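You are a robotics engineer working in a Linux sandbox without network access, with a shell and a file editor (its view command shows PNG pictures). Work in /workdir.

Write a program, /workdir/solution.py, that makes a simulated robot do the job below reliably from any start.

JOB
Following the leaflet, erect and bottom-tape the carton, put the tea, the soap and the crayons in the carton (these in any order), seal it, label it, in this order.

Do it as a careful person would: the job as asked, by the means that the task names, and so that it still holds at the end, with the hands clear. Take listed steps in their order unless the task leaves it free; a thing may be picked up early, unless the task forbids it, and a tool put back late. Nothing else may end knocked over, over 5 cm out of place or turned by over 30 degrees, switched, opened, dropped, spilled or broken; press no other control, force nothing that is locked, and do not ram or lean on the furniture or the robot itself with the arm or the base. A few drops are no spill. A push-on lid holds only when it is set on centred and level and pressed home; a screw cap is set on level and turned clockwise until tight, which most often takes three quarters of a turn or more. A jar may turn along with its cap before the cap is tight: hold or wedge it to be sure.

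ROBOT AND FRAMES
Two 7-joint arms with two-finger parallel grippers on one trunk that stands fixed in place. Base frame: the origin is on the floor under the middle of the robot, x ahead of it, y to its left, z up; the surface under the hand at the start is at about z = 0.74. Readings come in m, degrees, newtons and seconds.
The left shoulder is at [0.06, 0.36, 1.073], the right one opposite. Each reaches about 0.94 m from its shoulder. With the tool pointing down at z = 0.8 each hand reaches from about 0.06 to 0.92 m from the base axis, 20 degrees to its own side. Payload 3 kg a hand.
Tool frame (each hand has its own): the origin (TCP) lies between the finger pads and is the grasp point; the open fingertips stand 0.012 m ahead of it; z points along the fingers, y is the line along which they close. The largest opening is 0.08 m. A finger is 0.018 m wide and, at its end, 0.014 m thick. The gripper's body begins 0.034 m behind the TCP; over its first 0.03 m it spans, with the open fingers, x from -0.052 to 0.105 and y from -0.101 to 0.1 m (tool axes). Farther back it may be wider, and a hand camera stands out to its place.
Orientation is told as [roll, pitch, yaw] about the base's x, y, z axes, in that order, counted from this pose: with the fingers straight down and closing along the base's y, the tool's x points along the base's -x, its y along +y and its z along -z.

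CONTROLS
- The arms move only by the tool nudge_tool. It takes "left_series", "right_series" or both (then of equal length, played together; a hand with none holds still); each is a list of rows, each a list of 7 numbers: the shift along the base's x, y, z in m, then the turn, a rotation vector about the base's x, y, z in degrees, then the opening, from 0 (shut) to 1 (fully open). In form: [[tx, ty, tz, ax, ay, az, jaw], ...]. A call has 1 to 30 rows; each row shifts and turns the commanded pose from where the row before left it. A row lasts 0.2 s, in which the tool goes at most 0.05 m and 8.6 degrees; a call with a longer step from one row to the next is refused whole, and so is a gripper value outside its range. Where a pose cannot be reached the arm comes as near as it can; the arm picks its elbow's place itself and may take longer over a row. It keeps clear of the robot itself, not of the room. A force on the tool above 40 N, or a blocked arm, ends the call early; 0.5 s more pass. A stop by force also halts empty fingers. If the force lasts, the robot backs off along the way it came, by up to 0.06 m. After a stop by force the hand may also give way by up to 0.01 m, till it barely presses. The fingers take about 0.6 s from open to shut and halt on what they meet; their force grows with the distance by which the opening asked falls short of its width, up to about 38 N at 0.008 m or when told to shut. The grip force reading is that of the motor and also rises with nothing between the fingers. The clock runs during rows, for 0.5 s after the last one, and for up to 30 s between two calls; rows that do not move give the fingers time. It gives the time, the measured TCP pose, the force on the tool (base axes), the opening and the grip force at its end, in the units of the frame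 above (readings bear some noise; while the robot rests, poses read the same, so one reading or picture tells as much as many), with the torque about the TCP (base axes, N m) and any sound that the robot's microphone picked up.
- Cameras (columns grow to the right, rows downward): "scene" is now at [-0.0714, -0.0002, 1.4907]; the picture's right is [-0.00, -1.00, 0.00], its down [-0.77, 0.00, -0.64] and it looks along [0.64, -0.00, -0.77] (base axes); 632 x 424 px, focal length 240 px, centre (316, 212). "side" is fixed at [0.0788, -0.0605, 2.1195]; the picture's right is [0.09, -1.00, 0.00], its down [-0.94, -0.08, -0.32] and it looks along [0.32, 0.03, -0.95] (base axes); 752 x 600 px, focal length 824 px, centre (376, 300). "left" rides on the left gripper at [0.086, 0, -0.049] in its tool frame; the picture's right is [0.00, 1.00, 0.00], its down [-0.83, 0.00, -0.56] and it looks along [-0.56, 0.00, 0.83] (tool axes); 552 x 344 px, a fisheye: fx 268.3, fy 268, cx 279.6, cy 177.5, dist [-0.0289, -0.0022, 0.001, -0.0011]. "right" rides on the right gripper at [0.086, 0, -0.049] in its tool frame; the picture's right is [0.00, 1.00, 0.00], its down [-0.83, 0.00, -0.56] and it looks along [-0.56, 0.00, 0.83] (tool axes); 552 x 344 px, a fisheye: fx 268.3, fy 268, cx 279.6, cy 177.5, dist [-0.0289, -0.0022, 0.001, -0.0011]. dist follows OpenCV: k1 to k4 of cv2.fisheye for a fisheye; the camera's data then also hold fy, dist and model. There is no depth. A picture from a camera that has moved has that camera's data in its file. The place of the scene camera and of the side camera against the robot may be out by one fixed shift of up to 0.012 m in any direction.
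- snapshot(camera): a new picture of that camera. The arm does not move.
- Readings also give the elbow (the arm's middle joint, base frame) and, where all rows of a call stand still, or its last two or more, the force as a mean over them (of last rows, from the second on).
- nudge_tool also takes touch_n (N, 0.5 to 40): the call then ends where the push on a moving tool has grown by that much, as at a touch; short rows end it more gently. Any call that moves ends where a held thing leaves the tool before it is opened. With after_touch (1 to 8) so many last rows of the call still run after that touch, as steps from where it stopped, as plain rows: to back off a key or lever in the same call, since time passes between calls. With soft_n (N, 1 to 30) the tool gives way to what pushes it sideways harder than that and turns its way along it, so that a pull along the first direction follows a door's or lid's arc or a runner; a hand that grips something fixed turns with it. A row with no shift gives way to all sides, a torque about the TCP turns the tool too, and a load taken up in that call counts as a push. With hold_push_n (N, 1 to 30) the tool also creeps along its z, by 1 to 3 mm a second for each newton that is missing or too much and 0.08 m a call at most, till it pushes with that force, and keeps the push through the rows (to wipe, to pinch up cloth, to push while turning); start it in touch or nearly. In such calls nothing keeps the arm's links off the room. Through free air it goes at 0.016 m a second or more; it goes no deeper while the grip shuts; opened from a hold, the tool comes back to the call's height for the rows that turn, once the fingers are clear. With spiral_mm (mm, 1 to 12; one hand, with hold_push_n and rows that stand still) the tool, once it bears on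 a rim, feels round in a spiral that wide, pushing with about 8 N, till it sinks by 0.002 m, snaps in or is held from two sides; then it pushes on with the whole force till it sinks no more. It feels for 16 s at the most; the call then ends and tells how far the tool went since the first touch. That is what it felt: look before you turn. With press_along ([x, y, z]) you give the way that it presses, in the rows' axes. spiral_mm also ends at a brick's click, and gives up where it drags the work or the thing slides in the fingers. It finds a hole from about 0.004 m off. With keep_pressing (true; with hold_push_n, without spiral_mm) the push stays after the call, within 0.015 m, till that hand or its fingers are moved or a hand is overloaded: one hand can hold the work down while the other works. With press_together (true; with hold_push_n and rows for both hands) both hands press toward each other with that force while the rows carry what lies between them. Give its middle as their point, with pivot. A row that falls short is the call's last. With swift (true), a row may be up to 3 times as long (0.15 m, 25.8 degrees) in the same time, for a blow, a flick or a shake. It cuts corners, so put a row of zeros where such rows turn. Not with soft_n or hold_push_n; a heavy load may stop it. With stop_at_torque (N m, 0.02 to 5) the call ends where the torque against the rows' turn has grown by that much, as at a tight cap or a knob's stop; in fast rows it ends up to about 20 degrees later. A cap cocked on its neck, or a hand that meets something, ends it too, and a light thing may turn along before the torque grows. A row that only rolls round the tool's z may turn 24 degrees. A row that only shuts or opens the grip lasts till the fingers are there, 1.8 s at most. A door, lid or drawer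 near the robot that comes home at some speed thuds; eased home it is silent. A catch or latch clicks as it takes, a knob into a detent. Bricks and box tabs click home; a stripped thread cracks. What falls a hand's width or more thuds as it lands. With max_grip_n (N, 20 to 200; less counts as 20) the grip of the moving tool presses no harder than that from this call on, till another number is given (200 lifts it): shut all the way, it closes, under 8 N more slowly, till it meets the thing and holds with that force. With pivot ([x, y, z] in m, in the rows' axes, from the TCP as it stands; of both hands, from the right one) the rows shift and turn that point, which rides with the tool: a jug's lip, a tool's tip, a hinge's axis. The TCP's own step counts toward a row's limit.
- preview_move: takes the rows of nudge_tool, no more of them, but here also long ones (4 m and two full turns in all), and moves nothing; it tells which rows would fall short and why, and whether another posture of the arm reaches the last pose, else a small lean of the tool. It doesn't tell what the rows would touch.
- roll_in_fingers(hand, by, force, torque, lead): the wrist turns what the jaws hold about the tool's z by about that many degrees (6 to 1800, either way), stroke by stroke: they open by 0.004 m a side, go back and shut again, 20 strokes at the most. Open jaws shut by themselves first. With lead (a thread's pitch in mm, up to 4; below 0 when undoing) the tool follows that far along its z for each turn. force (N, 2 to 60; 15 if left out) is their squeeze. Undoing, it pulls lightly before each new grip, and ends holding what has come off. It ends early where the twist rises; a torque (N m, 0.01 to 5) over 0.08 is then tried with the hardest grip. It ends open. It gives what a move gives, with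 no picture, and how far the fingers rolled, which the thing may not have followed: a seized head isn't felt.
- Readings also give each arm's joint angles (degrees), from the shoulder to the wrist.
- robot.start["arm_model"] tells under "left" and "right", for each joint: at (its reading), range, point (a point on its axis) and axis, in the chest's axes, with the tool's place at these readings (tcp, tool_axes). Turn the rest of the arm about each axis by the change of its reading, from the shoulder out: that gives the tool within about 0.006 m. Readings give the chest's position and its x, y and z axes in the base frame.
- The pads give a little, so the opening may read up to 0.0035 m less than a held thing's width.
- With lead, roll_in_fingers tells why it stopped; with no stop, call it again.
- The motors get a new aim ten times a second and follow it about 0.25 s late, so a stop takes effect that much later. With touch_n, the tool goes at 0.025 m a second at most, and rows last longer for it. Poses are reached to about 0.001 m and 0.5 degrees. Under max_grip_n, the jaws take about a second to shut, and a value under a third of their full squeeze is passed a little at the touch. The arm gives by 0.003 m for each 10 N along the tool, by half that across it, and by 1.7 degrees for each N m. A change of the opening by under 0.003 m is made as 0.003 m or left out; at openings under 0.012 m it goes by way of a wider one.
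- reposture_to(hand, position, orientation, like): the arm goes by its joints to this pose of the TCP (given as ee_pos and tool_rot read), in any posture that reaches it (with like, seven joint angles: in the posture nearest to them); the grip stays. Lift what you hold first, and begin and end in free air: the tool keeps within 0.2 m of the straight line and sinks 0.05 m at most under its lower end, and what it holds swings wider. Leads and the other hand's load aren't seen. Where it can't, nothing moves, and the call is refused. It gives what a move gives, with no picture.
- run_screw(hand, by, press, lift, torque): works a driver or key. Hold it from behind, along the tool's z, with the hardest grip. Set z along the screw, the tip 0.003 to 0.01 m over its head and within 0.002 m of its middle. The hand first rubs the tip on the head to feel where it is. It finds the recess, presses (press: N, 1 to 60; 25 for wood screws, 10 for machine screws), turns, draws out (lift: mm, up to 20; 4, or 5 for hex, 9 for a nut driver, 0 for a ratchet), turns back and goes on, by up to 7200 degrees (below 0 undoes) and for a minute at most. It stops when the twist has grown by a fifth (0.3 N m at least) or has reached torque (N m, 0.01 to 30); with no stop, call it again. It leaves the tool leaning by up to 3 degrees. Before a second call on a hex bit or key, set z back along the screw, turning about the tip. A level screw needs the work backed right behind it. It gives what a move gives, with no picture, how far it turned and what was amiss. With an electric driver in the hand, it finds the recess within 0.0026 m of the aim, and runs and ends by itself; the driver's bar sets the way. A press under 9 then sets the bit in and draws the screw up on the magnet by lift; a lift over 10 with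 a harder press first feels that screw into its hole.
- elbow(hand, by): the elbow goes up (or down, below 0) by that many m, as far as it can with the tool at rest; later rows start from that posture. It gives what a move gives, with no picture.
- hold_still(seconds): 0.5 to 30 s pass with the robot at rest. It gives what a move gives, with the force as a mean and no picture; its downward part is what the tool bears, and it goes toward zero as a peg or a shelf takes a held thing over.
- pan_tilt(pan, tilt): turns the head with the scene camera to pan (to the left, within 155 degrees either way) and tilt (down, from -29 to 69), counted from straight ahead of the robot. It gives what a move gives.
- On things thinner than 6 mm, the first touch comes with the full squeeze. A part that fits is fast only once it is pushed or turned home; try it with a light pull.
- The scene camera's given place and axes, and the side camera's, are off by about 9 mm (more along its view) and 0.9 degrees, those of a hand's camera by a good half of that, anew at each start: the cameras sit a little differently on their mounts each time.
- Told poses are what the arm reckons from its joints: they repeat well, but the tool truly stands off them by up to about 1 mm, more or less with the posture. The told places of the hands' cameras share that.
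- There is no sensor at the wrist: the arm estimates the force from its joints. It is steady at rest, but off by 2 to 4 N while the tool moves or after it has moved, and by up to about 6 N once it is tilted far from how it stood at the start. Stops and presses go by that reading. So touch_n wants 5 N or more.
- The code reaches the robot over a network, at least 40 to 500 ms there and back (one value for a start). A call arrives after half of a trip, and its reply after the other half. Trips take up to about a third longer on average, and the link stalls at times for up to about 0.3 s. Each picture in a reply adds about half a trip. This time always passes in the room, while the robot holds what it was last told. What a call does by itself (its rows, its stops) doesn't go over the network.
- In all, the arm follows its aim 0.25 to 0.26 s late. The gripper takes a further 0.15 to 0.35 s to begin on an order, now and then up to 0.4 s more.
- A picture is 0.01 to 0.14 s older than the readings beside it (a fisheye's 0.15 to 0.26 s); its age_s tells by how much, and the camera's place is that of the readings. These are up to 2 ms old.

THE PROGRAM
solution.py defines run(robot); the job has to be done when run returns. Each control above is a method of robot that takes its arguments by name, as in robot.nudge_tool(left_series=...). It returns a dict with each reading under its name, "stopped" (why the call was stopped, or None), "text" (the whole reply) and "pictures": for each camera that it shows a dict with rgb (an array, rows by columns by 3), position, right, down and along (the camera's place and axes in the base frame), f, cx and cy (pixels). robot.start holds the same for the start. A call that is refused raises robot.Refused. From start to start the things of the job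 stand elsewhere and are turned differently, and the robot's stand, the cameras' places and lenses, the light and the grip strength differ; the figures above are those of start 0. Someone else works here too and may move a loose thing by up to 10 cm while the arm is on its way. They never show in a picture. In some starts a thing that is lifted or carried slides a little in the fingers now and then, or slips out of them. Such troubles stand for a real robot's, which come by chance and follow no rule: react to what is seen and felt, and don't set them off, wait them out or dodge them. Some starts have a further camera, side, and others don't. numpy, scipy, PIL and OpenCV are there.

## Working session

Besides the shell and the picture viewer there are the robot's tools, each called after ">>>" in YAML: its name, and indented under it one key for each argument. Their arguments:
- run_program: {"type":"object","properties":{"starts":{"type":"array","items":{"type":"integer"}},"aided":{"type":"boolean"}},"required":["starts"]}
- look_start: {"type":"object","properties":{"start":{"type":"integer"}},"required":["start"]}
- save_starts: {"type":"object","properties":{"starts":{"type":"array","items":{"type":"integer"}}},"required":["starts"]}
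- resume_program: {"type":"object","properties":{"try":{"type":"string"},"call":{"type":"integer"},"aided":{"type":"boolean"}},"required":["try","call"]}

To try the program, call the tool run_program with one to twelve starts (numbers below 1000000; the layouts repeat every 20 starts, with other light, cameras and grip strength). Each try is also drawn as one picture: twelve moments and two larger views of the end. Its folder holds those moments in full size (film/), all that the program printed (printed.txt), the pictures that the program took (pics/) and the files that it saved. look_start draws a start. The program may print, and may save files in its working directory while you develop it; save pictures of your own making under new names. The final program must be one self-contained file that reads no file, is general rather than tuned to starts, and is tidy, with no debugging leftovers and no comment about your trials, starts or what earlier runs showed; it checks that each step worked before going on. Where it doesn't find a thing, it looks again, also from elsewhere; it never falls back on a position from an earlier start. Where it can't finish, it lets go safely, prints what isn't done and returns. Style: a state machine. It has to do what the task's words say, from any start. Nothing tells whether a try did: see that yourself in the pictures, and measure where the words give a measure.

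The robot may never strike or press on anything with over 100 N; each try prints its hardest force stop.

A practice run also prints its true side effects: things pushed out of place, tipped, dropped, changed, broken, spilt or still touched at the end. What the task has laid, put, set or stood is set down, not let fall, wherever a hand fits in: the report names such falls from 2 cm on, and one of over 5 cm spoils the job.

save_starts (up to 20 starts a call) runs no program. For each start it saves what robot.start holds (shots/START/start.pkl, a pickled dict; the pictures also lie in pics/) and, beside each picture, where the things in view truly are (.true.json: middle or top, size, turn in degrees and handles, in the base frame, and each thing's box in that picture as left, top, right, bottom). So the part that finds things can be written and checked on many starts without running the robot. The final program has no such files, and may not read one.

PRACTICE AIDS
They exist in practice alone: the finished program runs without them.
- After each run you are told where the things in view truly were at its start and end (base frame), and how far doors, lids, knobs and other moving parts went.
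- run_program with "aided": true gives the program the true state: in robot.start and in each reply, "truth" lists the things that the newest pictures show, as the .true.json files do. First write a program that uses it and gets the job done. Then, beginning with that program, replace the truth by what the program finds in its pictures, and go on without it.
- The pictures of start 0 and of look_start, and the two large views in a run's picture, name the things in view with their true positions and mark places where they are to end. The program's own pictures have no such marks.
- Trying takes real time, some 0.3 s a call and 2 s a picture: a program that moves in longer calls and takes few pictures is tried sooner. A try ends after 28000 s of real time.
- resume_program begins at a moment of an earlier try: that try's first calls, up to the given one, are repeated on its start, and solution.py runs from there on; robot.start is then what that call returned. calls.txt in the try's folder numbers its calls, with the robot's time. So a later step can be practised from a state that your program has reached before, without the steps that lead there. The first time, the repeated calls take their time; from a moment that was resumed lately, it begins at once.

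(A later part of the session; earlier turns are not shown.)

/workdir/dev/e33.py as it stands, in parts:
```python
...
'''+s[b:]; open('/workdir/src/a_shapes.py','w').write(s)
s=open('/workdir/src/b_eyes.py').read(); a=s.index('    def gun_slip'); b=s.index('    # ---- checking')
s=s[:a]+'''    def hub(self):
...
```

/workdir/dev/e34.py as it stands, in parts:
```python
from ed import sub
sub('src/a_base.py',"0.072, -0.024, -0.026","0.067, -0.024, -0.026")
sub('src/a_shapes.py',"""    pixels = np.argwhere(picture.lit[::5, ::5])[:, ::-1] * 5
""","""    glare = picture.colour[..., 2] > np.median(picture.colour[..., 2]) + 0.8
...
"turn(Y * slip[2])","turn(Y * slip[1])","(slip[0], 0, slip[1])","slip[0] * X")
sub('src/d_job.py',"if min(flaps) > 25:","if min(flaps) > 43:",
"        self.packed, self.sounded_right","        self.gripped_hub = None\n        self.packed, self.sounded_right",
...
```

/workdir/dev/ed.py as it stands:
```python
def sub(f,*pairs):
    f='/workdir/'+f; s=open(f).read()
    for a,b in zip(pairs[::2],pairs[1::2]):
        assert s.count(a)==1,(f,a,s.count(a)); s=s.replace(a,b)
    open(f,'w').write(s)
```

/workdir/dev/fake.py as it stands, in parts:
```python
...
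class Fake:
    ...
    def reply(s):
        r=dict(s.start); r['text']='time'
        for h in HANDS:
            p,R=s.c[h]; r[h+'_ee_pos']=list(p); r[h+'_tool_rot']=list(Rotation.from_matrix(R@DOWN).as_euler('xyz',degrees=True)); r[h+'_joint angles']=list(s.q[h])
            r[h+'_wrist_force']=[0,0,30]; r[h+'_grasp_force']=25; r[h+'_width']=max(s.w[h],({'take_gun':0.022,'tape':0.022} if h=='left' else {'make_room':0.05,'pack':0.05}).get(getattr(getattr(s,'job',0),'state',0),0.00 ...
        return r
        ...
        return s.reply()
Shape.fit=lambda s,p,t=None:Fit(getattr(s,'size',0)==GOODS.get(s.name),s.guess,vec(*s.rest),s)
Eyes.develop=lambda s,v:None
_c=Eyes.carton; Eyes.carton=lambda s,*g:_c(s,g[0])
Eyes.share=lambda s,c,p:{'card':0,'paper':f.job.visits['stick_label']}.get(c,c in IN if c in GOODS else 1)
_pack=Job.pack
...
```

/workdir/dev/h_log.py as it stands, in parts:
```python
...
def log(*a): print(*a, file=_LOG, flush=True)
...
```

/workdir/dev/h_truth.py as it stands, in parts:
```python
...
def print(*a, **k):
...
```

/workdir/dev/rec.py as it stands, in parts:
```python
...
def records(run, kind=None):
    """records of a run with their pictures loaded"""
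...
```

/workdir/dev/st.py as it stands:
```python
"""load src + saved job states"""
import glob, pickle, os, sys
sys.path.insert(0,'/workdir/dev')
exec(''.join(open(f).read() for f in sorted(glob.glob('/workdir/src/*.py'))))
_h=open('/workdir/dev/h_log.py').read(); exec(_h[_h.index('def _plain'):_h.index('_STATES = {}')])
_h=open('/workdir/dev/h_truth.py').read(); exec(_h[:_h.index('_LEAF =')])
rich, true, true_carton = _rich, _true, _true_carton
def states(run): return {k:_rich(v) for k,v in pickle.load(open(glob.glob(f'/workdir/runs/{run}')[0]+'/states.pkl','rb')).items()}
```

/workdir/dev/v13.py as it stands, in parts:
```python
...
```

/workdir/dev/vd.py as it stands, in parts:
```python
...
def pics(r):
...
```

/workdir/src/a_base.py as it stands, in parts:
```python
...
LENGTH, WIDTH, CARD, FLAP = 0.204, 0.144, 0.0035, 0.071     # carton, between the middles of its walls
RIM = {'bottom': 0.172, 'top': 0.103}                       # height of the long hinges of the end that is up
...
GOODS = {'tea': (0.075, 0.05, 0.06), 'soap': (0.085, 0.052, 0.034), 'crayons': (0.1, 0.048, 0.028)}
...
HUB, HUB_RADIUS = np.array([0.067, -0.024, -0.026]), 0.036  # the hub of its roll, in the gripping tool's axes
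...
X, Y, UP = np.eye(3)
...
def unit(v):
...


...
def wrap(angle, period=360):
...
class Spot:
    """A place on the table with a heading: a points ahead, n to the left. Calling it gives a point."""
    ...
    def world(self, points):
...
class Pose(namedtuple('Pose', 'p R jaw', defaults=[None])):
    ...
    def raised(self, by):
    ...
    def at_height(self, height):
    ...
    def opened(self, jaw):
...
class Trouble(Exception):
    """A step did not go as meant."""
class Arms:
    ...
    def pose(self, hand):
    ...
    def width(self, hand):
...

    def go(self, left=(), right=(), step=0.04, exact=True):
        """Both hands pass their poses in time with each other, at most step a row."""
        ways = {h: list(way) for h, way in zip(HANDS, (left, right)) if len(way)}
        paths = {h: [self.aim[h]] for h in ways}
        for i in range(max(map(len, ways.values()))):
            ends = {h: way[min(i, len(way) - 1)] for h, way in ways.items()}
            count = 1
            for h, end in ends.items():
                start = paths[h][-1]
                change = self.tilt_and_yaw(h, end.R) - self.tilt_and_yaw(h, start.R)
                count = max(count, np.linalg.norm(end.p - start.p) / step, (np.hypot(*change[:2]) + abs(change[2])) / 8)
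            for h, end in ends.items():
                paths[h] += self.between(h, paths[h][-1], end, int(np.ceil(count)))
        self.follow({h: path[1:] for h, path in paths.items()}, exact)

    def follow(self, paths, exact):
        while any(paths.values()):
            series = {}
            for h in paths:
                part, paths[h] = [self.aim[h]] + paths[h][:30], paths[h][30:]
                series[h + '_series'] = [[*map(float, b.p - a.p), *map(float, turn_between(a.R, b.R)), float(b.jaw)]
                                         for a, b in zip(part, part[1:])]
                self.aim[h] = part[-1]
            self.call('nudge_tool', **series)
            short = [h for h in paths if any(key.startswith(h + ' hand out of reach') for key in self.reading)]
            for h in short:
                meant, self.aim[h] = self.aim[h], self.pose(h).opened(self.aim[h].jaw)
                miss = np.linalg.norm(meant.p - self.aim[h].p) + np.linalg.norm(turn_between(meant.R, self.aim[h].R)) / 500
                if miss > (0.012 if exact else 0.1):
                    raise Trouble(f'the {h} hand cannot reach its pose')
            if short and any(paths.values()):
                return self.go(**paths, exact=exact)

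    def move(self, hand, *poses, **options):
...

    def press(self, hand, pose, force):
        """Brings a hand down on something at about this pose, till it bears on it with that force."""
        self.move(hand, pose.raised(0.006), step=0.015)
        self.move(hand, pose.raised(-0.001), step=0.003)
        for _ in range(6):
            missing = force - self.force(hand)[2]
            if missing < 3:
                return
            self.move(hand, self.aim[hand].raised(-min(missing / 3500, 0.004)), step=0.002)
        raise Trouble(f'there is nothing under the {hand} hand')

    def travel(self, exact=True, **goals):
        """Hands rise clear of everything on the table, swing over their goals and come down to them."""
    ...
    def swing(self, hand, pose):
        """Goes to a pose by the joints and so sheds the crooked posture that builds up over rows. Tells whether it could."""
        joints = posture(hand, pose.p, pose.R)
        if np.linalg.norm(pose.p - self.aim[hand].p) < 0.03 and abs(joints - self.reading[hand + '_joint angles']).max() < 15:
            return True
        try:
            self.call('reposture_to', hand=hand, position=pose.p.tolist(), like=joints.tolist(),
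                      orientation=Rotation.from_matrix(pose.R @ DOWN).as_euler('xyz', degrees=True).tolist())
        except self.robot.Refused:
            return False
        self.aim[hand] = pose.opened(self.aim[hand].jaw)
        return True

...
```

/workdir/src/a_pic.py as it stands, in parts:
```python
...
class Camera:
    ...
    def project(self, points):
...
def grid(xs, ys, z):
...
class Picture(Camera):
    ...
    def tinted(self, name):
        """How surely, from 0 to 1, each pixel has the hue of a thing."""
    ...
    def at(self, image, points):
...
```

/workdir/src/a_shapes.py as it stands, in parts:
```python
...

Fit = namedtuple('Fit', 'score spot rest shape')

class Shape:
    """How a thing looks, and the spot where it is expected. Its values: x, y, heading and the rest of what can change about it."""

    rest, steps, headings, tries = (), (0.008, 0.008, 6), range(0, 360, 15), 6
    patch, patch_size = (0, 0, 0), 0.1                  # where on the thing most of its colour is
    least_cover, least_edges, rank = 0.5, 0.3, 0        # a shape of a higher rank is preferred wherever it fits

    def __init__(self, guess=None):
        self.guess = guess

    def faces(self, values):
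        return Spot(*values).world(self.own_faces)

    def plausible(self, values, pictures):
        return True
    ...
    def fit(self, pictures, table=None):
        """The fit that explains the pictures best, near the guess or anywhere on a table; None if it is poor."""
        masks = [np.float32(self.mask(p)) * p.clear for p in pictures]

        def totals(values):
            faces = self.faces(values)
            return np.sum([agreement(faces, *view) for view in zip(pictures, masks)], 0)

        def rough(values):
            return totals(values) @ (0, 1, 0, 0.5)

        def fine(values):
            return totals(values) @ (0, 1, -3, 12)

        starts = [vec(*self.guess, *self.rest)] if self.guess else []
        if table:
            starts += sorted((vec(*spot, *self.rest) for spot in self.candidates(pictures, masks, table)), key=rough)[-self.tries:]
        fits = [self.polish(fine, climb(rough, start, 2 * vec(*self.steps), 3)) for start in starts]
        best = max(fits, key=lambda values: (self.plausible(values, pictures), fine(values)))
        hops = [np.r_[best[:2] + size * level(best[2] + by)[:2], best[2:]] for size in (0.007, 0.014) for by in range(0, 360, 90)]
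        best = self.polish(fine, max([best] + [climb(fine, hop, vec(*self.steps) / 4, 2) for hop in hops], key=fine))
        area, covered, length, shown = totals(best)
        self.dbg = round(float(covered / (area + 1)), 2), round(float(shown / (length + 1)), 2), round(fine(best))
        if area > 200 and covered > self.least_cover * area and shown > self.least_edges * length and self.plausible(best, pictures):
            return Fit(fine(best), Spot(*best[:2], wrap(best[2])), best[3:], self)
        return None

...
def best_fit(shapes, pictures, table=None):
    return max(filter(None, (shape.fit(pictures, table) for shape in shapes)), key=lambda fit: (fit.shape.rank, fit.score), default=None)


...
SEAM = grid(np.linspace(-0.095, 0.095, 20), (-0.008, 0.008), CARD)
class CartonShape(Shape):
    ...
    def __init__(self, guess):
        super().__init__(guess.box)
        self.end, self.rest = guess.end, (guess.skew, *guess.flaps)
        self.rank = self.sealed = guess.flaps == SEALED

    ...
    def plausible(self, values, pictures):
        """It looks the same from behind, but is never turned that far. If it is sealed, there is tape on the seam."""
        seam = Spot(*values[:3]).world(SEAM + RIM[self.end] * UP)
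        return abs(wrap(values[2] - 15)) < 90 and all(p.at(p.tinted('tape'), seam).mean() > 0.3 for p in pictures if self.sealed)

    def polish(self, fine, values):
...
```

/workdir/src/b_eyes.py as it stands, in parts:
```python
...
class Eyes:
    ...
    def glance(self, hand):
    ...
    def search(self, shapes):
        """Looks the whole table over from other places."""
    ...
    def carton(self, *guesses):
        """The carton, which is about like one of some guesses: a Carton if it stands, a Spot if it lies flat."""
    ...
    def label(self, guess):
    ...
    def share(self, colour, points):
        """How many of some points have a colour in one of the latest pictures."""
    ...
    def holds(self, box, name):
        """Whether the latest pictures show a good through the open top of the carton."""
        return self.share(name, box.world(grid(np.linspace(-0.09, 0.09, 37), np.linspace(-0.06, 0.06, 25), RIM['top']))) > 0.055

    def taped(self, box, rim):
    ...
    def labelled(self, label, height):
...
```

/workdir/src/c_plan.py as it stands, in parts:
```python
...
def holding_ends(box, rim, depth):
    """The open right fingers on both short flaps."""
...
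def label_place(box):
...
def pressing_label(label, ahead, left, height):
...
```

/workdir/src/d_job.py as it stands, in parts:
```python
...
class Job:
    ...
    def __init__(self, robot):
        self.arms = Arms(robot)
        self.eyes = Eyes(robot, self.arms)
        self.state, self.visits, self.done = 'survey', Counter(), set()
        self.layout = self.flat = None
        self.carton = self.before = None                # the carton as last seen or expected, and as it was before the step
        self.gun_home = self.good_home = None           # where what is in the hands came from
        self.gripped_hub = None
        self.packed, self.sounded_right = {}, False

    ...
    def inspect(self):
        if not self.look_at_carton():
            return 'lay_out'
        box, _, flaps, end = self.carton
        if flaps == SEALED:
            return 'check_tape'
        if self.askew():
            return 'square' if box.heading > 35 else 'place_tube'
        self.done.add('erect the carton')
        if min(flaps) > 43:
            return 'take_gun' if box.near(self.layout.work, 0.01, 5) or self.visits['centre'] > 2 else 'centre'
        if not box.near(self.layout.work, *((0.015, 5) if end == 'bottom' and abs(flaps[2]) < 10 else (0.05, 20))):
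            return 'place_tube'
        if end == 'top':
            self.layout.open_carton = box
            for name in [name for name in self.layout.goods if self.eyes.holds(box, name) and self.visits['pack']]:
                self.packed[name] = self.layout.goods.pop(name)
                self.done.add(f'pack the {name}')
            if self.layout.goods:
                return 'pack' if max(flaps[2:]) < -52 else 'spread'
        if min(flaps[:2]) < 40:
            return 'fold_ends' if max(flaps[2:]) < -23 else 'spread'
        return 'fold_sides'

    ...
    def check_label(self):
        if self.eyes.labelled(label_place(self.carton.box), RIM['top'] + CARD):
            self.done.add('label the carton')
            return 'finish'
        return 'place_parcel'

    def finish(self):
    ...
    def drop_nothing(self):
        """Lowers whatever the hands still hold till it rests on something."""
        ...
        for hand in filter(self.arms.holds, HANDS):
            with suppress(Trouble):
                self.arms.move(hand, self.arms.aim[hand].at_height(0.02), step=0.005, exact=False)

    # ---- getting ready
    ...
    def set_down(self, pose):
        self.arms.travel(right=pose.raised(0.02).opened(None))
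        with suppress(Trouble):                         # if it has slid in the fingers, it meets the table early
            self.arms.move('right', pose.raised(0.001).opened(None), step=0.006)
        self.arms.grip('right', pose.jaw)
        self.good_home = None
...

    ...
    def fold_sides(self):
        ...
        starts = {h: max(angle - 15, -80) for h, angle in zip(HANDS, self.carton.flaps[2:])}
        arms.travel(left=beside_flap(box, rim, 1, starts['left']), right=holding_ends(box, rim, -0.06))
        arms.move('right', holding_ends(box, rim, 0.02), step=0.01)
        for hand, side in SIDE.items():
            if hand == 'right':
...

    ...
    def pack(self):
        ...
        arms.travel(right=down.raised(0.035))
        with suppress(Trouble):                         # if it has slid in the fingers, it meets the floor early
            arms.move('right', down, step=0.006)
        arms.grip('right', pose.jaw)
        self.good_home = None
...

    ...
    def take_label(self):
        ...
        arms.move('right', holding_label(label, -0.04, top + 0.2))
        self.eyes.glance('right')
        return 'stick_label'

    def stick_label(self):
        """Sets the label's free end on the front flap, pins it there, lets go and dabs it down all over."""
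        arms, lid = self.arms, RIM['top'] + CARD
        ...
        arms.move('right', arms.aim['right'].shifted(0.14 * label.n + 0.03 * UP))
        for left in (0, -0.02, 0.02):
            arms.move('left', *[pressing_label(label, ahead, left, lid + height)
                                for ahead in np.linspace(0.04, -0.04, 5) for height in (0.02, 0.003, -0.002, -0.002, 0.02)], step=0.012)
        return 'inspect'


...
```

View /tmp/a.png

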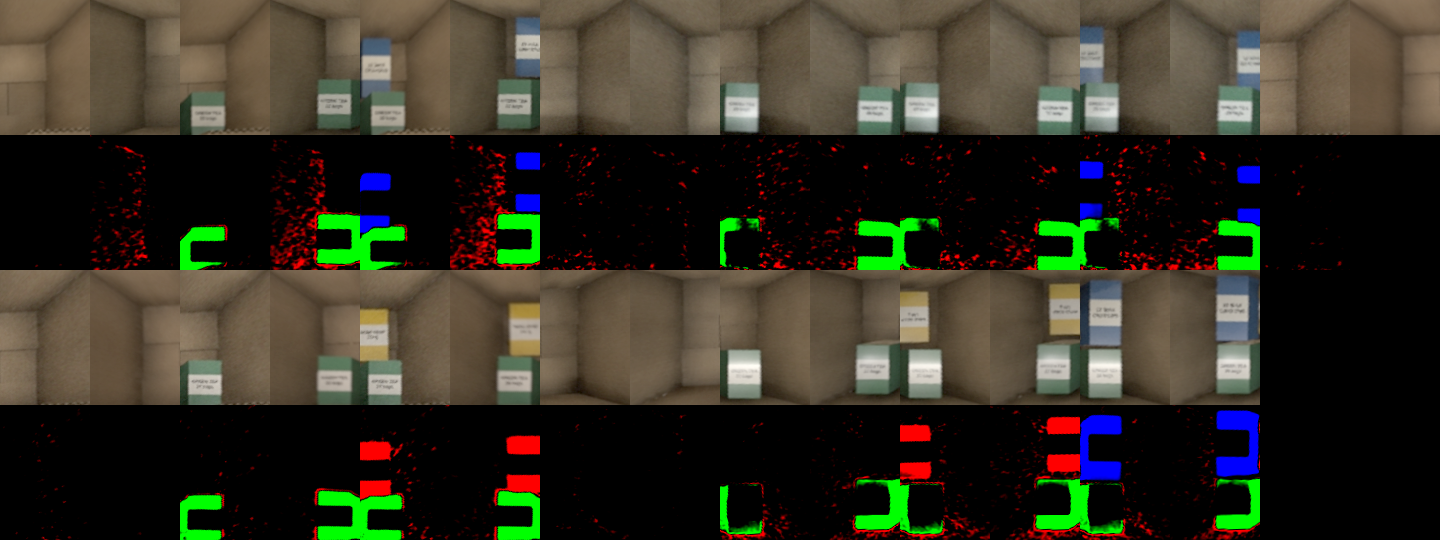

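```bash
cd /workdir/dev; cat > v15.py <<'E'
from vd import *
import sys
for d in sorted(glob.glob('../runs/'+sys.argv[1])):
  run=d.split('/')[-1]; R=[r for r in records(run,'carton') if r['result'] and r['result'][-1]=='top' and r['result'][3][2]<-50 and r['result'][3][0]<20]; s=''
  for r in R[:4]:
    c=rich(r['result']); P=pics(r); G=c.box.world(grid(np.arange(-0.09,0.09,0.002),np.arange(-0.06,0.06,0.002),RIM['top']))
    s+=' | '+' '.join('%3.0f'%(1000*max(cv2.erode(p.at(p.tinted(n),G),np.ones((4,4))).mean() for p in P)) for n in GOODS)
  print(run[9:],s)
E
python3 v15.py '073*'
```

```text
60  |   0   0   0 |   0   0   0 |  76   0   0 |  75  68   0
61  |   0   0   0 |  56   0   0 |  55  65   0 |  56   0 101
62  |   0   0   0 |  80   0   0 |  80  64   0 |  86   0 113
63  |   0   0   0 |  71   0   0 |  71  63   0 |  72   1 104
65  |   0   0   0 |  75   1   0 |  75  62   0 |  77   1 110
66 
68  |   0   0   0 |  74   0   0 |  78  63   0 |  80   0 106
71  |   0   0   0 |  77   0   0 |  77  61   0 |  83   0 111
72  |   0   0   0 |   0   0   0 |  51   0   0 |  49  62   0
75  |   0   0   0 |  78   4   0 |  80   6  47
77  |   0   0   0 |  57   0   0 |  55  66   0 |  54   1  96
79  |   0   0   0 |  81   0   0 |  81   1   0 |  81   3  38
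```

```bash
cd /workdir; grep -h 'pack+16\|pack+15 \|set_down+3' runs/073*/log.txt | awk '{printf "%s:%s ", substr($2,1,1), $6}'; echo; grep -h 'genexpr' runs/073*/log.txt | awk '{printf "%d%s", $4*100, NR%2?"/":" "}'; echo; cd dev; cat > v16.py <<'E'
from vd import *
import sys,re
out=[]
for d in sorted(glob.glob('../runs/'+sys.argv[1])):
  run=d.split('/')[-1]; m=re.search(r'== stick_label @(\d+)',open(d+'/log.txt').read())
  if not m: continue
  r=[r for r in records(run,'look') if r['pics'][0]['call']==int(m[1])][0]; p=pics(r)[0]; S=states(run)[int(m[1])]; label=S[0]['layout'].label; hand=S[1]['right']
  G=hand.p+grid(np.linspace(0.015,0.05,8),np.linspace(-0.025,0.005,7),0)@np.array([unit(label.a-UP),label.n,UP])
  print(run[9:],round(float(p.at(p.tinted('paper'),G).mean()),2),round(float(p.at(p.clear,G).mean()),2),end=' | '); im=p.rgb.copy()
  for u in p.project(G).reshape(-1,2): cv2.circle(im,tuple(map(int,u)),2,(255,0,0),-1)
  out.append(cv2.resize(im,None,fx=0.55,fy=0.55))
n=5; out+=[out[0]*0]*(-len(out)%n)
cv2.imwrite('/tmp/a.png',np.vstack([np.hstack(out[i:i+n]) for i in range(0,len(out),n)])[...,::-1])
E
python3 v16.py '073*'; grep -h 'take_label+1[12]' ../runs/073*/log.txt | awk '{printf "%s ",$7}'; grep -h 'stick_label+14' ../runs/073*/log.txt | awk '{printf "%s ",$7}'
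```

```text
s:F0,-2,0 p:F-1,-2,10 p:F-1,-2,4 p:F-4,-4,12 p:F-2,-3,4 p:F-1,-2,11 p:F-1,-1,4 s:F2,0,0 s:F-2,1,-1 p:F2,-1,8 p:F1,0,1 p:F-1,0,11 p:F0,0,2 p:F2,0,10 p:F2,-1,3 s:F-1,0,0 s:F1,1,1 p:F-1,0,8 p:F0,1,1 p:F0,1,9 p:F0,1,3 p:F-1,0,8 p:F0,0,3 s:F-1,1,-1 s:F-2,0,-2 p:F-1,1,9 p:F-1,1,2 p:F0,1,8 p:F0,1,2 p:F0,-1,9 p:F-1,-1,3 s:F0,0,0 p:F-2,-1,10 p:F-1,-1,3 p:F-2,0,11 p:F0,0,2 p:F-2,-1,10 p:F-1,-1,4 s:F-1,0,-1 s:F0,0,0 p:F-1,-1,8 p:F0,-1,1 p:F-2,-2,10 p:F0,-1,3 p:F-1,-2,8 p:F0,-1,2 s:F-1,-2,-1 s:F1,-1,0 p:F2,-1,8 p:F1,-1,2 p:F-1,-2,8 p:F0,-1,2 p:F1,0,8 p:F1,0,2 s:F-1,1,-2 s:F-2,0,-1 p:F0,-1,8 p:F-1,-1,3 s:F0,0,0 p:F-1,0,9 p:F-1,1,2 p:F-1,0,10 p:F0,0,3 s:F0,0,0 s:F0,-1,-1 p:F-1,0,8 p:F-1,-1,3 p:F-2,1,9 p:F-1,-1,3 s:F-11,-5,26 s:F-7,-2,12 p:F-2,-1,10 p:F-4,0,4 p:F-4,-1,14 p:F-3,1,4 s:F-2,1,3 p:F-2,0,12 p:F-1,0,5 s:F1,2,2 p:F1,-1,9 p:F0,-1,3 s:F2,1,-1 p:F0,0,6 p:F1,0,1 
99/36 68/37 100/28 100/36 98/30 100/35 12/11 37/13 75/44 82/51 100/31 100/39 97/14 99/16 100/29 
60 0.65 1.0 | 61 0.51 1.0 | 62 0.88 1.0 | 65 1.0 1.0 | 68 1.0 1.0 | 71 0.88 1.0 | 72 1.0 1.0 | 75 1.0 1.0 | 77 1.0 1.0 | 79 1.0 1.0 | w0.3 w0.3 w0.4 w0.4 w0.4 w0.4 w0.4 w0.4 w0.3 w0.3 w0.3 w0.3 w0.3 w0.3 w0.3 w0.3 w0.4 w0.4 w0.4 w0.4 w0.0 w0.0 w0.0 w0.0 w0.0 w0.0 w0.0 w0.0 w0.0 w0.0 w0.0 w0.0 w0.0 w0.0 w0.0 w0.0 w0.0 w0.0 w0.0 w0.0 w0.0 w0.0 w0.0 w0.0 w0.0 w0.0 w0.0 w0.0 w0.0 w0.0 w0.0 w0.0 w0.0 w0.0 w0.0 w0.0 w0.0 w0.0 w0.0 w0.0 w0.0 w0.0 w0.0 w0.0 w0.0 w0.0 w0.0 w0.0 w0.0 w0.0 w0.0 w0.0 w0.0 w0.0 w0.0 
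```

View /tmp/a.png

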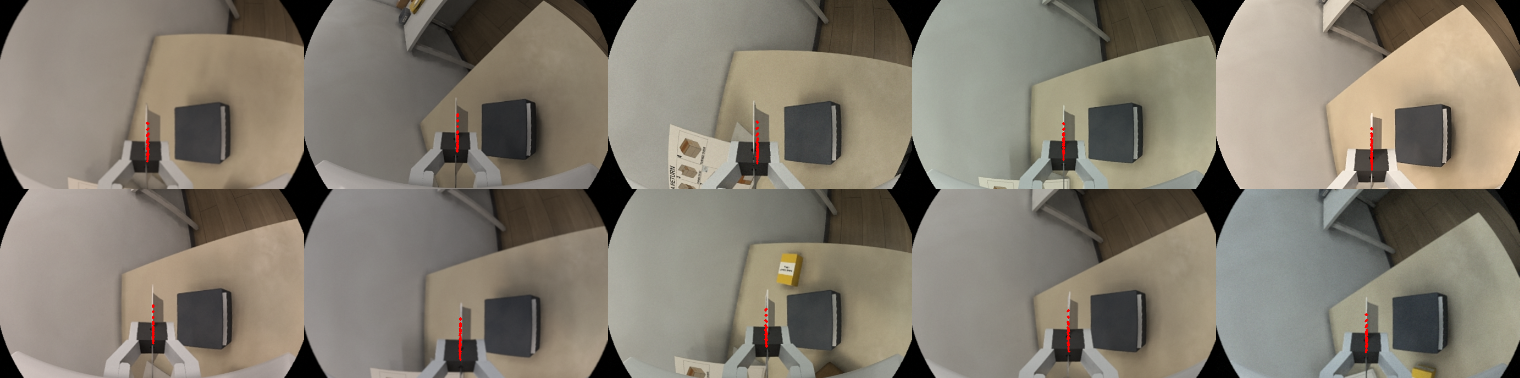

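```bash
cd /workdir; grep -h 'fold_ends+10' runs/07[03]*/log.txt | awk '{printf "%s ",$7}' | tr ' ' '\n' | sort | uniq -c | tr '\n' ' '; grep -n -B6 'set_down+3.*F-11,-5,26' runs/073*/log.txt | cut -c1-130; cd dev; cat > e35.py <<'E'
from ed import sub
sub('src/b_eyes.py',"""        return self.share(name, box.world(grid(np.linspace(-0.09, 0.09, 37), np.linspace(-0.06, 0.06, 25), RIM['top']))) > 0.055
""","""        top = box.world(grid(np.arange(-0.09, 0.09, 0.002), np.arange(-0.06, 0.06, 0.002), RIM['top']))
        return max(cv2.erode(p.at(p.tinted(name), top), np.ones((4, 4))).mean() for p in self.pictures) > 0.018
""")
sub('src/a_shapes.py',"'score spot rest shape'","'rank score spot rest shape'",
"    least_cover, least_edges, rank = 0.5, 0.3, 0        # a shape of a higher rank is preferred wherever it fits\n","    least_cover, least_edges = 0.5, 0.3\n",
"""        return True

""",'''        return True

    def rank(self, values, pictures):
        """A shape of a higher rank is preferred wherever it fits."""
        return 0

''',"return Fit(fine(best),","return Fit(self.rank(best, pictures), fine(best),","(fit.shape.rank, fit.score)","(fit.rank, fit.score)",
"self.rank = self.sealed =","self.sealed =",
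'''that far. If it is sealed, there is tape on the seam."""
        seam = Spot(*values[:3]).world(SEAM + RIM[self.end] * UP)
        return abs(wrap(values[2] - 15)) < 90 and all(p.at(p.tinted('tape'), seam).mean() > 0.3 for p in pictures if self.sealed)
''','''that far."""
        return abs(wrap(values[2] - 15)) < 90

    def rank(self, values, pictures):
        """Tape on the seam speaks for a sealed carton, the lack of it against."""
        seam = Spot(*values[:3]).world(SEAM + RIM[self.end] * UP)
        return self.sealed * (min(p.at(p.tinted('tape'), seam).mean() for p in pictures) - 0.3)
''')
sub('dev/fake.py',"Fit(getattr","Fit(0,getattr","Eyes.develop=","Eyes.hub=lambda s:HUB\nEyes.holds=lambda s,b,n:n in IN\nEyes.develop=","f.job.visits['stick_label']","f.job.visits['stick_label']")
sub('src/a_base.py',"""step=0.04, exact=True):
        \"\"\"Both""","""step=0.04, exact=True, **options):
        \"\"\"Both""","for h, path in paths.items()}, exact)","for h, path in paths.items()}, exact, **options)",
"def follow(self, paths, exact):","def follow(self, paths, exact, **options):","'nudge_tool', **series)","'nudge_tool', **series, **options)",
"self.go(**paths, exact=exact)","self.go(**paths, exact=exact, **options)",
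"    def press(self",'''    def lower(self, hand, pose):
        """Brings what a hand holds down to a pose, or till it rests on something: it may have slid in the fingers."""
        with suppress(Trouble):
            self.move(hand, pose.opened(None), step=0.005, touch_n=16)

    def press(self''')
sub('src/d_job.py',"""            with suppress(Trouble):
                self.arms.move(hand, self.arms.aim[hand].at_height(0.02), step=0.005, exact=False)
""","""            self.arms.lower(hand, self.arms.aim[hand].at_height(0.02))
""","""        with suppress(Trouble):                         # if it has slid in the fingers, it meets the table early
            self.arms.move('right', pose.raised(0.001).opened(None), step=0.006)
""","""        self.arms.lower('right', pose.raised(0.001))
""","""        with suppress(Trouble):                         # if it has slid in the fingers, it meets the table early
            self.arms.move('left', pose, step=0.008)
""","""        self.arms.lower('left', pose)
""","""        with suppress(Trouble):                         # if it has slid in the fingers, it meets the floor early
            arms.move('right', down, step=0.006)
""","""        arms.lower('right', down)
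""",
"""        if self.eyes.labelled(label_place(self.carton.box), RIM['top'] + CARD):
            self.done.add('label the carton')
            return 'finish'
        return 'place_parcel'
""","""        if not self.eyes.labelled(label_place(self.carton.box), RIM['top'] + CARD):
            return 'place_parcel'
        if not self.dabbed:
            return 'dab_label'
        self.done.add('label the carton')
        return 'finish'
""","self.packed, self.sounded_right = {}, False","self.packed, self.sounded_right, self.dabbed = {}, False, False",
"""        self.eyes.glance('right')
        return 'stick_label'""","""        if arms.width('right') < 0.00005:
            raise Trouble('the label is not between the fingers')
        return 'stick_label'""",
"pins it there, lets go and dabs it down all over.","pins it there and lets go.",
"""        for left in (0, -0.02, 0.02):
            arms.move('left', *[pressing_label(label, ahead, left, lid + height)
                                for ahead in np.linspace(0.04, -0.04, 5) for height in (0.02, 0.003, -0.002, -0.002, 0.02)], step=0.012)
        return 'inspect'
""",'''        return 'dab_label'

    def dab_label(self):
        arms, label, lid = self.arms, label_place(self.carton.box), RIM['top'] + CARD
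        if np.linalg.norm(arms.aim['left'].p - label(up=lid)) > 0.06:
            arms.travel(left=pressing_label(label, 0.04, 0, lid + 0.02))
        for left in (0, -0.02, 0.02):
            arms.move('left', *[pressing_label(label, ahead, left, lid + height)
                                for ahead in np.linspace(0.04, -0.04, 5) for height in (0.02, 0.003, -0.002, -0.002, 0.02)], step=0.012)
        self.dabbed = True
        return 'inspect'
''')
E
python3 e35.py; timeout 550 bash F 2>&1 | cut -c1-330
```

```text
     58 w0.0 runs/073_start77/log.txt-29-   see inplace tea True   (0.37, 0.43, 9504, True)
runs/073_start77/log.txt-30-35 take_good+5 nudge t82 R F-2,-2,2 w66.0 q33,26,0,130,-1,23,47 
runs/073_start77/log.txt-31-36 take_good+6 nudge t84 R F-2,-1,1 w48.4 q33,26,0,130,-1,23,47 
runs/073_start77/log.txt-32-37 set_down+1 nudge t86 R F-2,0,-1 w47.8 q32,-2,2,121,0,61,46 
runs/073_start77/log.txt-33-38 set_down+1 repos t89 L F-2,0,2 w80.0 q-5,25,2,71,8,115,-4 R F-3,0,0 w47.8 q22,16,-1,96,0,66,-9 
runs/073_start77/log.txt-34-39 set_down+1 nudge t91 R F-2,1,0 w47.8 q21,36,0,105,0,37,-9 
runs/073_start77/log.txt:35:40 set_down+3 nudge t92 R F-11,-5,26 w47.8 q21,37,0,105,0,36,-9 
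0 (0.490, -0.030) heading 0.0	    take_gun/lift_gun+13 l7; !!tape: there is nothing under the left hand/; check_gun/pf+3 wide107; take_gun/lift_gun+13 l7; !!tape: there is nothing under the left hand/; check_gun/pf+3 wide107; !!Not done: tape the bottom, tape the top/
1 (0.390, -0.060) heading 0.0	    take_gun/+6 wide82; !!tape: there is nothing under the left hand/; check_gun/pf+3 wide127; take_gun/+6 wide82; !!tape: there is nothing under the left hand/; check_gun/pf+3 wide127; inspect/pf+3 REFl(e0 g-9 s0); inspect/pf+3 REFl(e0 g3 s0); !!Not done: tape the bottom, tape the top/
2 (0.460, 0.240) heading -10.0	    inspect/pf+3 REFl(e0 g-2 s0); !!tape: there is nothing under the left hand/; !!tape: there is nothing under the left hand/; inspect/pf+3 REFl(e0 g-11 s0); !!Not done: tape the bottom, tape the top/
3 (0.490, 0.120) heading -15.0	    !!tape: there is nothing under the left hand/; !!tape: there is nothing under the left hand/; inspect/pf+3 REFl(e0 g-7 s0); !!Not done: tape the bottom, tape the top/
4 (0.490, 0.210) heading -10.0	    !!tape: there is nothing under the left hand/; !!tape: there is nothing under the left hand/; inspect/pf+3 REFl(e0 g-4 s0); !!Not done: tape the bottom, tape the top/
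5 (0.510, 0.140) heading -10.0	    take_gun/lift_gun+13 l7; !!tape: there is nothing under the left hand/; take_gun/lift_gun+13 l7; !!tape: there is nothing under the left hand/; inspect/pf+3 REFl(e0 g2 s0); !!Not done: tape the bottom, tape the top/
6 (0.440, 0.130) heading -20.0	    inspect/pf+3 REFl(e0 g2 s0); take_gun/lift_gun+13 l7; !!tape: there is nothing under the left hand/; take_gun/lift_gun+13 l7; !!tape: there is nothing under the left hand/; inspect/pf+3 REFl(e0 g-21 s0); pack/drag+2 r4; DRAGsoap/[0.05 0.03 0.  ]; !!Not done: tape the bottom, tape the top/
7 (0.450, -0.060) heading 0.0	    !!tape: there is nothing under the left hand/; check_gun/pf+3 wide113; !!tape: there is nothing under the left hand/; check_gun/pf+3 wide113; inspect/pf+3 REFl(e0 g3 s0); !!Not done: tape the bottom, tape the top/
8 (0.470, 0.230) heading -10.0	    inspect/pf+3 REFl(e0 g6 s0); take_gun/lift_gun+13 l7; !!tape: there is nothing under the left hand/; take_gun/lift_gun+13 l7; !!tape: there is nothing under the left hand/; inspect/pf+3 REFl(e0 g-10 s0); stick_label/+6 r7; !!Not done: tape the bottom, tape the top/
9 (0.440, -0.030) heading 5.0	    take_gun/lift_gun+13 l7; take_gun/+6 wide75; !!tape: there is nothing under the left hand/; check_gun/pf+3 wide155; !!tape: there is nothing under the left hand/; check_gun/pf+3 wide155; inspect/pf+3 REFl(e0 g-3 s0); !!Not done: tape the bottom, tape the top/
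10 (0.540, 0.050) heading 5.0	    !!tape: there is nothing under the left hand/; check_gun/pf+3 wide103; !!tape: there is nothing under the left hand/; check_gun/pf+3 wide103; !!Not done: tape the bottom, tape the top/
11 (0.460, 0.240) heading -10.0	    inspect/pf+3 REFl(e0 g-2 s0); take_gun/lift_gun+13 l7; !!tape: there is nothing under the left hand/; take_gun/lift_gun+13 l7; !!tape: there is nothing under the left hand/; inspect/pf+3 REFl(e0 g-11 s0); DRAGcrayons/[-0.05 -0.03  0.  ]; !!Not done: tape the bottom, tape the top/
12 (0.530, 0.040) heading 5.0	    take_gun/lift_gun+13 l7; !!tape: there is nothing under the left hand/; check_gun/pf+3 wide110; take_gun/lift_gun+13 l7; !!tape: there is nothing under the left hand/; check_gun/pf+3 wide110; DRAGsoap/[-0.03  0.05  0.  ]; DRAGsoap/[0.   0.02 0.  ]; !!Not done: tape the bottom, tape the top/
13 (0.510, 0.150) heading -10.0	    !!tape: there is nothing under the left hand/; !!tape: there is nothing under the left hand/; inspect/pf+3 REFl(e0 g2 s0); !!Not done: tape the bottom, tape the top/
14 (0.450, -0.050) heading -10.0	    take_gun/lift_gun+13 l7; take_gun/+6 wide61; !!tape: there is nothing under the left hand/; check_gun/pf+3 wide133; !!tape: there is nothing under the left hand/; check_gun/pf+3 wide133; inspect/pf+3 REFl(e0 g2 s0); !!Not done: tape the bottom, tape the top/
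15 (0.410, -0.060) heading 0.0	    take_gun/lift_gun+13 l7; take_gun/+6 wide84; !!tape: there is nothing under the left hand/; check_gun/pf+3 wide137; !!tape: there is nothing under the left hand/; check_gun/pf+3 wide137; inspect/pf+3 REFl(e0 g-10 s0); !!Not done: tape the bottom, tape the top/
16 (0.530, 0.040) heading 5.0	    take_gun/lift_gun+13 l7; !!tape: there is nothing under the left hand/; check_gun/pf+3 wide109; take_gun/lift_gun+13 l7; !!tape: there is nothing under the left hand/; check_gun/pf+3 wide109; !!Not done: tape the bottom, tape the top/
17 (0.350, -0.060) heading 0.0	    take_gun/lift_gun+13 l7; take_gun/+6 wide116; !!tape: there is nothing under the left hand/; check_gun/pf+3 wide173; !!tape: there is nothing under the left hand/; check_gun/pf+3 wide173; inspect/pf+3 REFl(e0 g1 s0); inspect/pf+3 REFl(e0 g-17 s0); pack/take_good+2 r4; pack/set_down+2 ob1s56:3; 
18 (0.450, -0.030) heading 5.0	    take_gun/+6 wide64; !!tape: there is nothing under the left hand/; check_gun/pf+3 wide128; take_gun/+6 wide64; !!tape: there is nothing under the left hand/; check_gun/pf+3 wide128; inspect/pf+3 REFl(e0 g-2 s0); !!Not done: tape the bottom, tape the top/
19 (0.430, 0.030) heading -20.0	    make_room/take_good+5 ob1s59:3; make_room/take_good+6 ob1s59:3; !!tape: there is nothing under the left hand/; check_gun/pf+3 wide88; !!tape: there is nothing under the left hand/; check_gun/pf+3 wide88; turn_over/+11 ob2s56:1; turn_over/+12 ob2s56:1; inspect/pf+3 REFl(e0 g-22 s0); !!Not done:
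```

```bash
cd /workdir; sed -i "s/\[0,0,30\]/[0,0,30+10*s.n]/" dev/fake.py; (cd dev; python3 fake.py 3 | cut -c1-300); ./B resume=73_63@434 state=inspect
```

```text
3 (0.490, 0.120) heading -15.0 stand [0.49 0.12] 383 4214 84 
    inspect/snapshots+3 REFUSEDl(e0 g-7 s0); !!Not done: tape the bottom, tape the top/
```

>>> resume_program:
  try: "073_start63"
  call: 434
  aided: true

```text
start 63: the program ran to its end; ended at 1062 s after 139 calls; force stops 8, the hardest at 47 N; side effects: none; picture: runs/079_start63/film.png
truly, at the start (base frame, m): tea middle [0.534, -0.035, 0.77], turned 101.0 degrees; carton inside top [0.445, 0.25, 0.813], turned -90.0 degrees; soap middle [0.355, -0.08, 0.757], turned -178.0 degrees; crayons middle [0.459, -0.301, 0.754], turned 99.0 degrees; return waybill middle [0.565, -0.19, 0.815], turned -90.0 degrees; label feeder middle [0.591, -0.19, 0.777], turned -90.0 degrees; carton right wall middle [0.49, 0.08, 0.744], turned to 2.0 degrees (shut 90.0, open 0.0); carton left top flap middle [0.572, 0.28, 0.748], turned to 0.0 degrees (shut 90.0, open 0.0); carton back top flap middle [0.576, 0.11, 0.751], turned to 0.0 degrees (shut 90.0, open 0.0); red tape gun middle [0.534, 0.504, 0.769], turned 10.0 degrees; carton back wall middle [0.49, 0.11, 0.751], turned to 178.0 degrees (shut 90.0, open 0.0); carton left wall middle [0.49, 0.28, 0.748], turned to 2.0 degrees (shut 90.0, open 0.0); carton front top flap middle [0.576, 0.25, 0.742], turned to 0.0 degrees (shut 90.0, open 0.0); carton right bottom flap middle [0.408, 0.08, 0.744], turned to -0.0 degrees (shut 90.0, open 0.0); carton back bottom flap middle [0.404, 0.11, 0.751], turned to 0.0 degrees (shut 90.0, open 0.0); carton left bottom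 flap middle [0.408, 0.28, 0.748], turned to 0.0 degrees (shut 90.0, open 0.0)
truly, at the end (base frame, m): carton middle [0.521, 0.207, 0.792], turned -15.0 degrees; tea middle [0.456, 0.153, 0.777], turned -105.0 degrees; carton inside top [0.503, 0.138, 0.748], turned -15.0 degrees; crayons middle [0.546, 0.129, 0.795], turned 76.0 degrees; return waybill middle [0.565, -0.19, 0.815], turned -90.0 degrees; red tape gun middle [0.534, 0.507, 0.769], turned 10.0 degrees; label feeder middle [0.591, -0.19, 0.777], turned -90.0 degrees
truly, parts that move: carton right wall turns from 90 (shut) to 0 (open) degrees: 2 at the start, 2 to 2 on the way, 2 at the end; carton left top flap turns from 90 (shut) to 0 (open) degrees: 0 at the start, 0 to 89.6 on the way, 88.4 at the end; carton back top flap turns from 90 (shut) to 0 (open) degrees: 0 at the start, 0 to 89 on the way, 42.2 at the end; carton back wall turns from 90 (shut) to 0 (open) degrees: 178 at the start, 92.7 to 178 on the way, 92.7 at the end; carton left wall turns from 90 (shut) to 0 (open) degrees: 2 at the start, 2 to 87.3 on the way, 87.3 at the end; carton front top flap turns from 90 (shut) to 0 (open) degrees: 0 at the start, 0 to 42.7 on the way, 42.3 at the end; carton right bottom flap turns from 90 (shut) to 0 (open) degrees: -0 at the start, -0 to 89.7 on the way, 89.7 at the end; carton back bottom flap turns from 90 (shut) to 0 (open) degrees: 0 at the start, 0 to 0 on the way, 0 at the end
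fold_sides: stopped in row 9 (right hand): the force on the tool passed its limit at 46 N (the readings are from after the stop); the commanded pose is now the measured one
fold_sides: stopped in row 9 (right hand): the force on the tool passed its limit at 47 N (the readings are from after the stop); the commanded pose is now the measured one
fold_sides: stopped in row 9 (right hand): the force on the tool passed its limit at 47 N (the readings are from after the stop); the commanded pose is now the measured one
fold_sides: stopped in row 9 (right hand): the force on the tool passed its limit at 44 N (the readings are from after the stop); the commanded pose is now the measured one
fold_sides: stopped in row 9 (right hand): the force on the tool passed its limit at 46 N (the readings are from after the stop); the commanded pose is now the measured one
fold_sides: stopped in row 9 (right hand): the force on the tool passed its limit at 46 N (the readings are from after the stop); the commanded pose is now the measured one
fold_sides: stopped in row 9 (right hand): the force on the tool passed its limit at 46 N (the readings are from after the stop); the commanded pose is now the measured one
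fold_sides: stopped in row 9 (right hand): the force on the tool passed its limit at 46 N (the readings are from after the stop); the commanded pose is now the measured one
Not done: tape the top, label the carton
```

```bash
cd /workdir; bash T 079; bash S 079; cd dev; python3 v13.py '079*'
```

```text
# 079_start63 real 165 cpu 21: fsid rec fsid rec fsid rec fsid rec fsid rec fsid rec fsid rec fsid rec gup 
  441 !! fold_sides: stopped in row 9 (right hand): the force on the tool passed its limit at 46 N (the readings are from after the stop); the commanded pose is now the m
  457 !! fold_sides: stopped in row 9 (right hand): the force on the tool passed its limit at 47 N (the readings are from after the stop); the commanded pose is now the m
  473 !! fold_sides: stopped in row 9 (right hand): the force on the tool passed its limit at 47 N (the readings are from after the stop); the commanded pose is now the m
  489 !! fold_sides: stopped in row 9 (right hand): the force on the tool passed its limit at 44 N (the readings are from after the stop); the commanded pose is now the m
  505 !! fold_sides: stopped in row 9 (right hand): the force on the tool passed its limit at 46 N (the readings are from after the stop); the commanded pose is now the m
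  521 !! fold_sides: stopped in row 9 (right hand): the force on the tool passed its limit at 46 N (the readings are from after the stop); the commanded pose is now the m
  537 !! fold_sides: stopped in row 9 (right hand): the force on the tool passed its limit at 46 N (the readings are from after the stop); the commanded pose is now the m
  553 !! fold_sides: stopped in row 9 (right hand): the force on the tool passed its limit at 46 N (the readings are from after the stop); the commanded pose is now the m
  573 !! Not done: tape the top, label the carton
  Traceback (most recent call last):
  File "/workdir/dev/v13.py", line 16, in <module>
    out=out[:8]; out+=[out[0]*0]*(8-len(out))
                       ~~~^^^
IndexError: list index out of range
```

```bash
cd /workdir/dev; python3 - <<'E'
from ed import sub
sub('src/d_job.py',"""        arms.move('right', holding_ends(box, rim, 0.02), step=0.01)
""","""        if max(self.carton.flaps[2:]) < 25:
            arms.move('right', holding_ends(box, rim, -0.06))
            arms.move('right', holding_ends(box, rim, 0.02), step=0.01)
""","right=holding_ends(box, rim, -0.06))","right=holding_ends(box, rim, -0.08))",
"if min(flaps) > 43:","if min(flaps) > (43 if self.visits['fold_sides'] < 4 else 30):")
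sub('src/d_job.py',"""            arms.move('right', holding_ends(box, rim, -0.06))
""","")
E
cd ..; ./B resume=73_63@434 state=inspect
```

```text
(no output)
```

>>> resume_program:
  try: "073_start63"
  call: 434
  aided: true

```text
start 63: the program ran to its end; ended at 1381 s after 408 calls; force stops 0; side effects: none; picture: runs/080_start63/film.png
truly, at the start (base frame, m): tea middle [0.534, -0.035, 0.77], turned 101.0 degrees; carton inside top [0.445, 0.25, 0.813], turned -90.0 degrees; soap middle [0.355, -0.08, 0.757], turned -178.0 degrees; crayons middle [0.459, -0.301, 0.754], turned 99.0 degrees; return waybill middle [0.565, -0.19, 0.815], turned -90.0 degrees; label feeder middle [0.591, -0.19, 0.777], turned -90.0 degrees; carton right wall middle [0.49, 0.08, 0.744], turned to 2.0 degrees (shut 90.0, open 0.0); carton left top flap middle [0.572, 0.28, 0.748], turned to 0.0 degrees (shut 90.0, open 0.0); carton back top flap middle [0.576, 0.11, 0.751], turned to 0.0 degrees (shut 90.0, open 0.0); red tape gun middle [0.534, 0.504, 0.769], turned 10.0 degrees; carton back wall middle [0.49, 0.11, 0.751], turned to 178.0 degrees (shut 90.0, open 0.0); carton left wall middle [0.49, 0.28, 0.748], turned to 2.0 degrees (shut 90.0, open 0.0); carton front top flap middle [0.576, 0.25, 0.742], turned to 0.0 degrees (shut 90.0, open 0.0); carton right bottom flap middle [0.408, 0.08, 0.744], turned to -0.0 degrees (shut 90.0, open 0.0); carton back bottom flap middle [0.404, 0.11, 0.751], turned to 0.0 degrees (shut 90.0, open 0.0); carton left bottom flap middle [0.408, 0.28, 0.748], turned to 0.0 degrees (shut 90.0, open 0.0)
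truly, at the end (base frame, m): carton middle [0.513, 0.191, 0.792], turned -13.0 degrees; tea middle [0.45, 0.134, 0.777], turned -103.0 degrees; crayons middle [0.54, 0.113, 0.795], turned 77.0 degrees; return waybill middle [0.565, -0.19, 0.815], turned -90.0 degrees; red tape gun middle [0.502, 0.455, 0.767], turned 61.0 degrees; label feeder middle [0.591, -0.19, 0.777], turned -90.0 degrees
truly, parts that move: carton right wall turns from 90 (shut) to 0 (open) degrees: 2 at the start, 2 to 87.3 on the way, 87.3 at the end; carton left top flap turns from 90 (shut) to 0 (open) degrees: 0 at the start, 0 to 90 on the way, 90 at the end; carton back top flap turns from 90 (shut) to 0 (open) degrees: 0 at the start, 0 to 90.3 on the way, 90.3 at the end; carton back wall turns from 90 (shut) to 0 (open) degrees: 178 at the start, 92.7 to 178 on the way, 92.7 at the end; carton left wall turns from 90 (shut) to 0 (open) degrees: 2 at the start, 2 to 87.3 on the way, 87.3 at the end; carton front top flap turns from 90 (shut) to 0 (open) degrees: 0 at the start, 0 to 90.3 on the way, 90.3 at the end; carton right bottom flap turns from 90 (shut) to 0 (open) degrees: -0 at the start, -0 to 89.7 on the way, 89.7 at the end; carton back bottom flap turns from 90 (shut) to 0 (open) degrees: 0 at the start, 0 to 0 on the way, 0 at the end
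return_gun: stopped (left hand): the held thing left the tool; the commanded pose is now the measured one
check_gun: stopped in row 10 (left hand): the held thing left the tool; the commanded pose is now the measured one
check_gun: the tape gun is not to be seen
check_gun: the tape gun is not to be seen
check_gun: the tape gun is not to be seen
check_gun: the tape gun is not to be seen
check_gun: the tape gun is not to be seen
check_gun: the tape gun is not to be seen
check_gun: the tape gun is not to be seen
Not done: tape the top, label the carton
```

```bash
cd /workdir; bash T 080; bash S 080 | head; cd dev; python3 v13.py '080*'
```

```text
63@475 (-2,2.2) 3,-1[9] -4,-1rr[-2] 3,0[-1] (1,4.9) p0 p1 p6r p9 2,7r[3] (1,4.9) 4,12rrrr 4,9r[0] (1,5.2) 8,2rr 7,-1r[3] 9,-1S[3] 4,0[4]
# 080_start63 real 699 cpu 53: fsid tgun tap rgun rec rec rec rec rec rec rec rec gup 
  533 !! return_gun: stopped (left hand): the held thing left the tool; the commanded pose is now the measured one
  561 !! check_gun: stopped in row 10 (left hand): the held thing left the tool; the commanded pose is now the measured one
  598    see gun FAILED [(-0.08, 0.07, -581, False), (-0.22, 0.32, 181, False), (0.0, 0.0, 0, False), (-0.1, 0.24, -211, False), (0.32, 0.3, 109, False), (-0.18, 0.36, 61
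  598 !! check_gun: the tape gun is not to be seen
  637    see gun FAILED [(-0.06, 0.05, -601, False), (-0.21, 0.32, 207, False), (0.0, 0.0, 0, False), (-0.1, 0.25, -199, False), (0.33, 0.28, 97, False), (-0.19, 0.36, 59
  637 !! check_gun: the tape gun is not to be seen
  676    see gun FAILED [(-0.1, 0.09, -589, False), (-0.21, 0.33, 220, False), (0.0, 0.0, 0, False), (-0.1, 0.23, -231, False), (0.3, 0.29, 103, False), (-0.19, 0.36, 610
  676 !! check_gun: the tape gun is not to be seen
  715    see gun FAILED [(-0.06, 0.05, -594, False), (-0.21, 0.31, 54, False), (0.0, 0.0, 0, False), (-0.1, 0.23, -253, False), (0.3, 0.27, 89, False), (-0.19, 0.36, 573,

63 [ 65.3 -24.3 -26.7] 6 6t 2 3 2 6t 7t 4t 
63 [ 66.6 -23.9 -25.4] 
```

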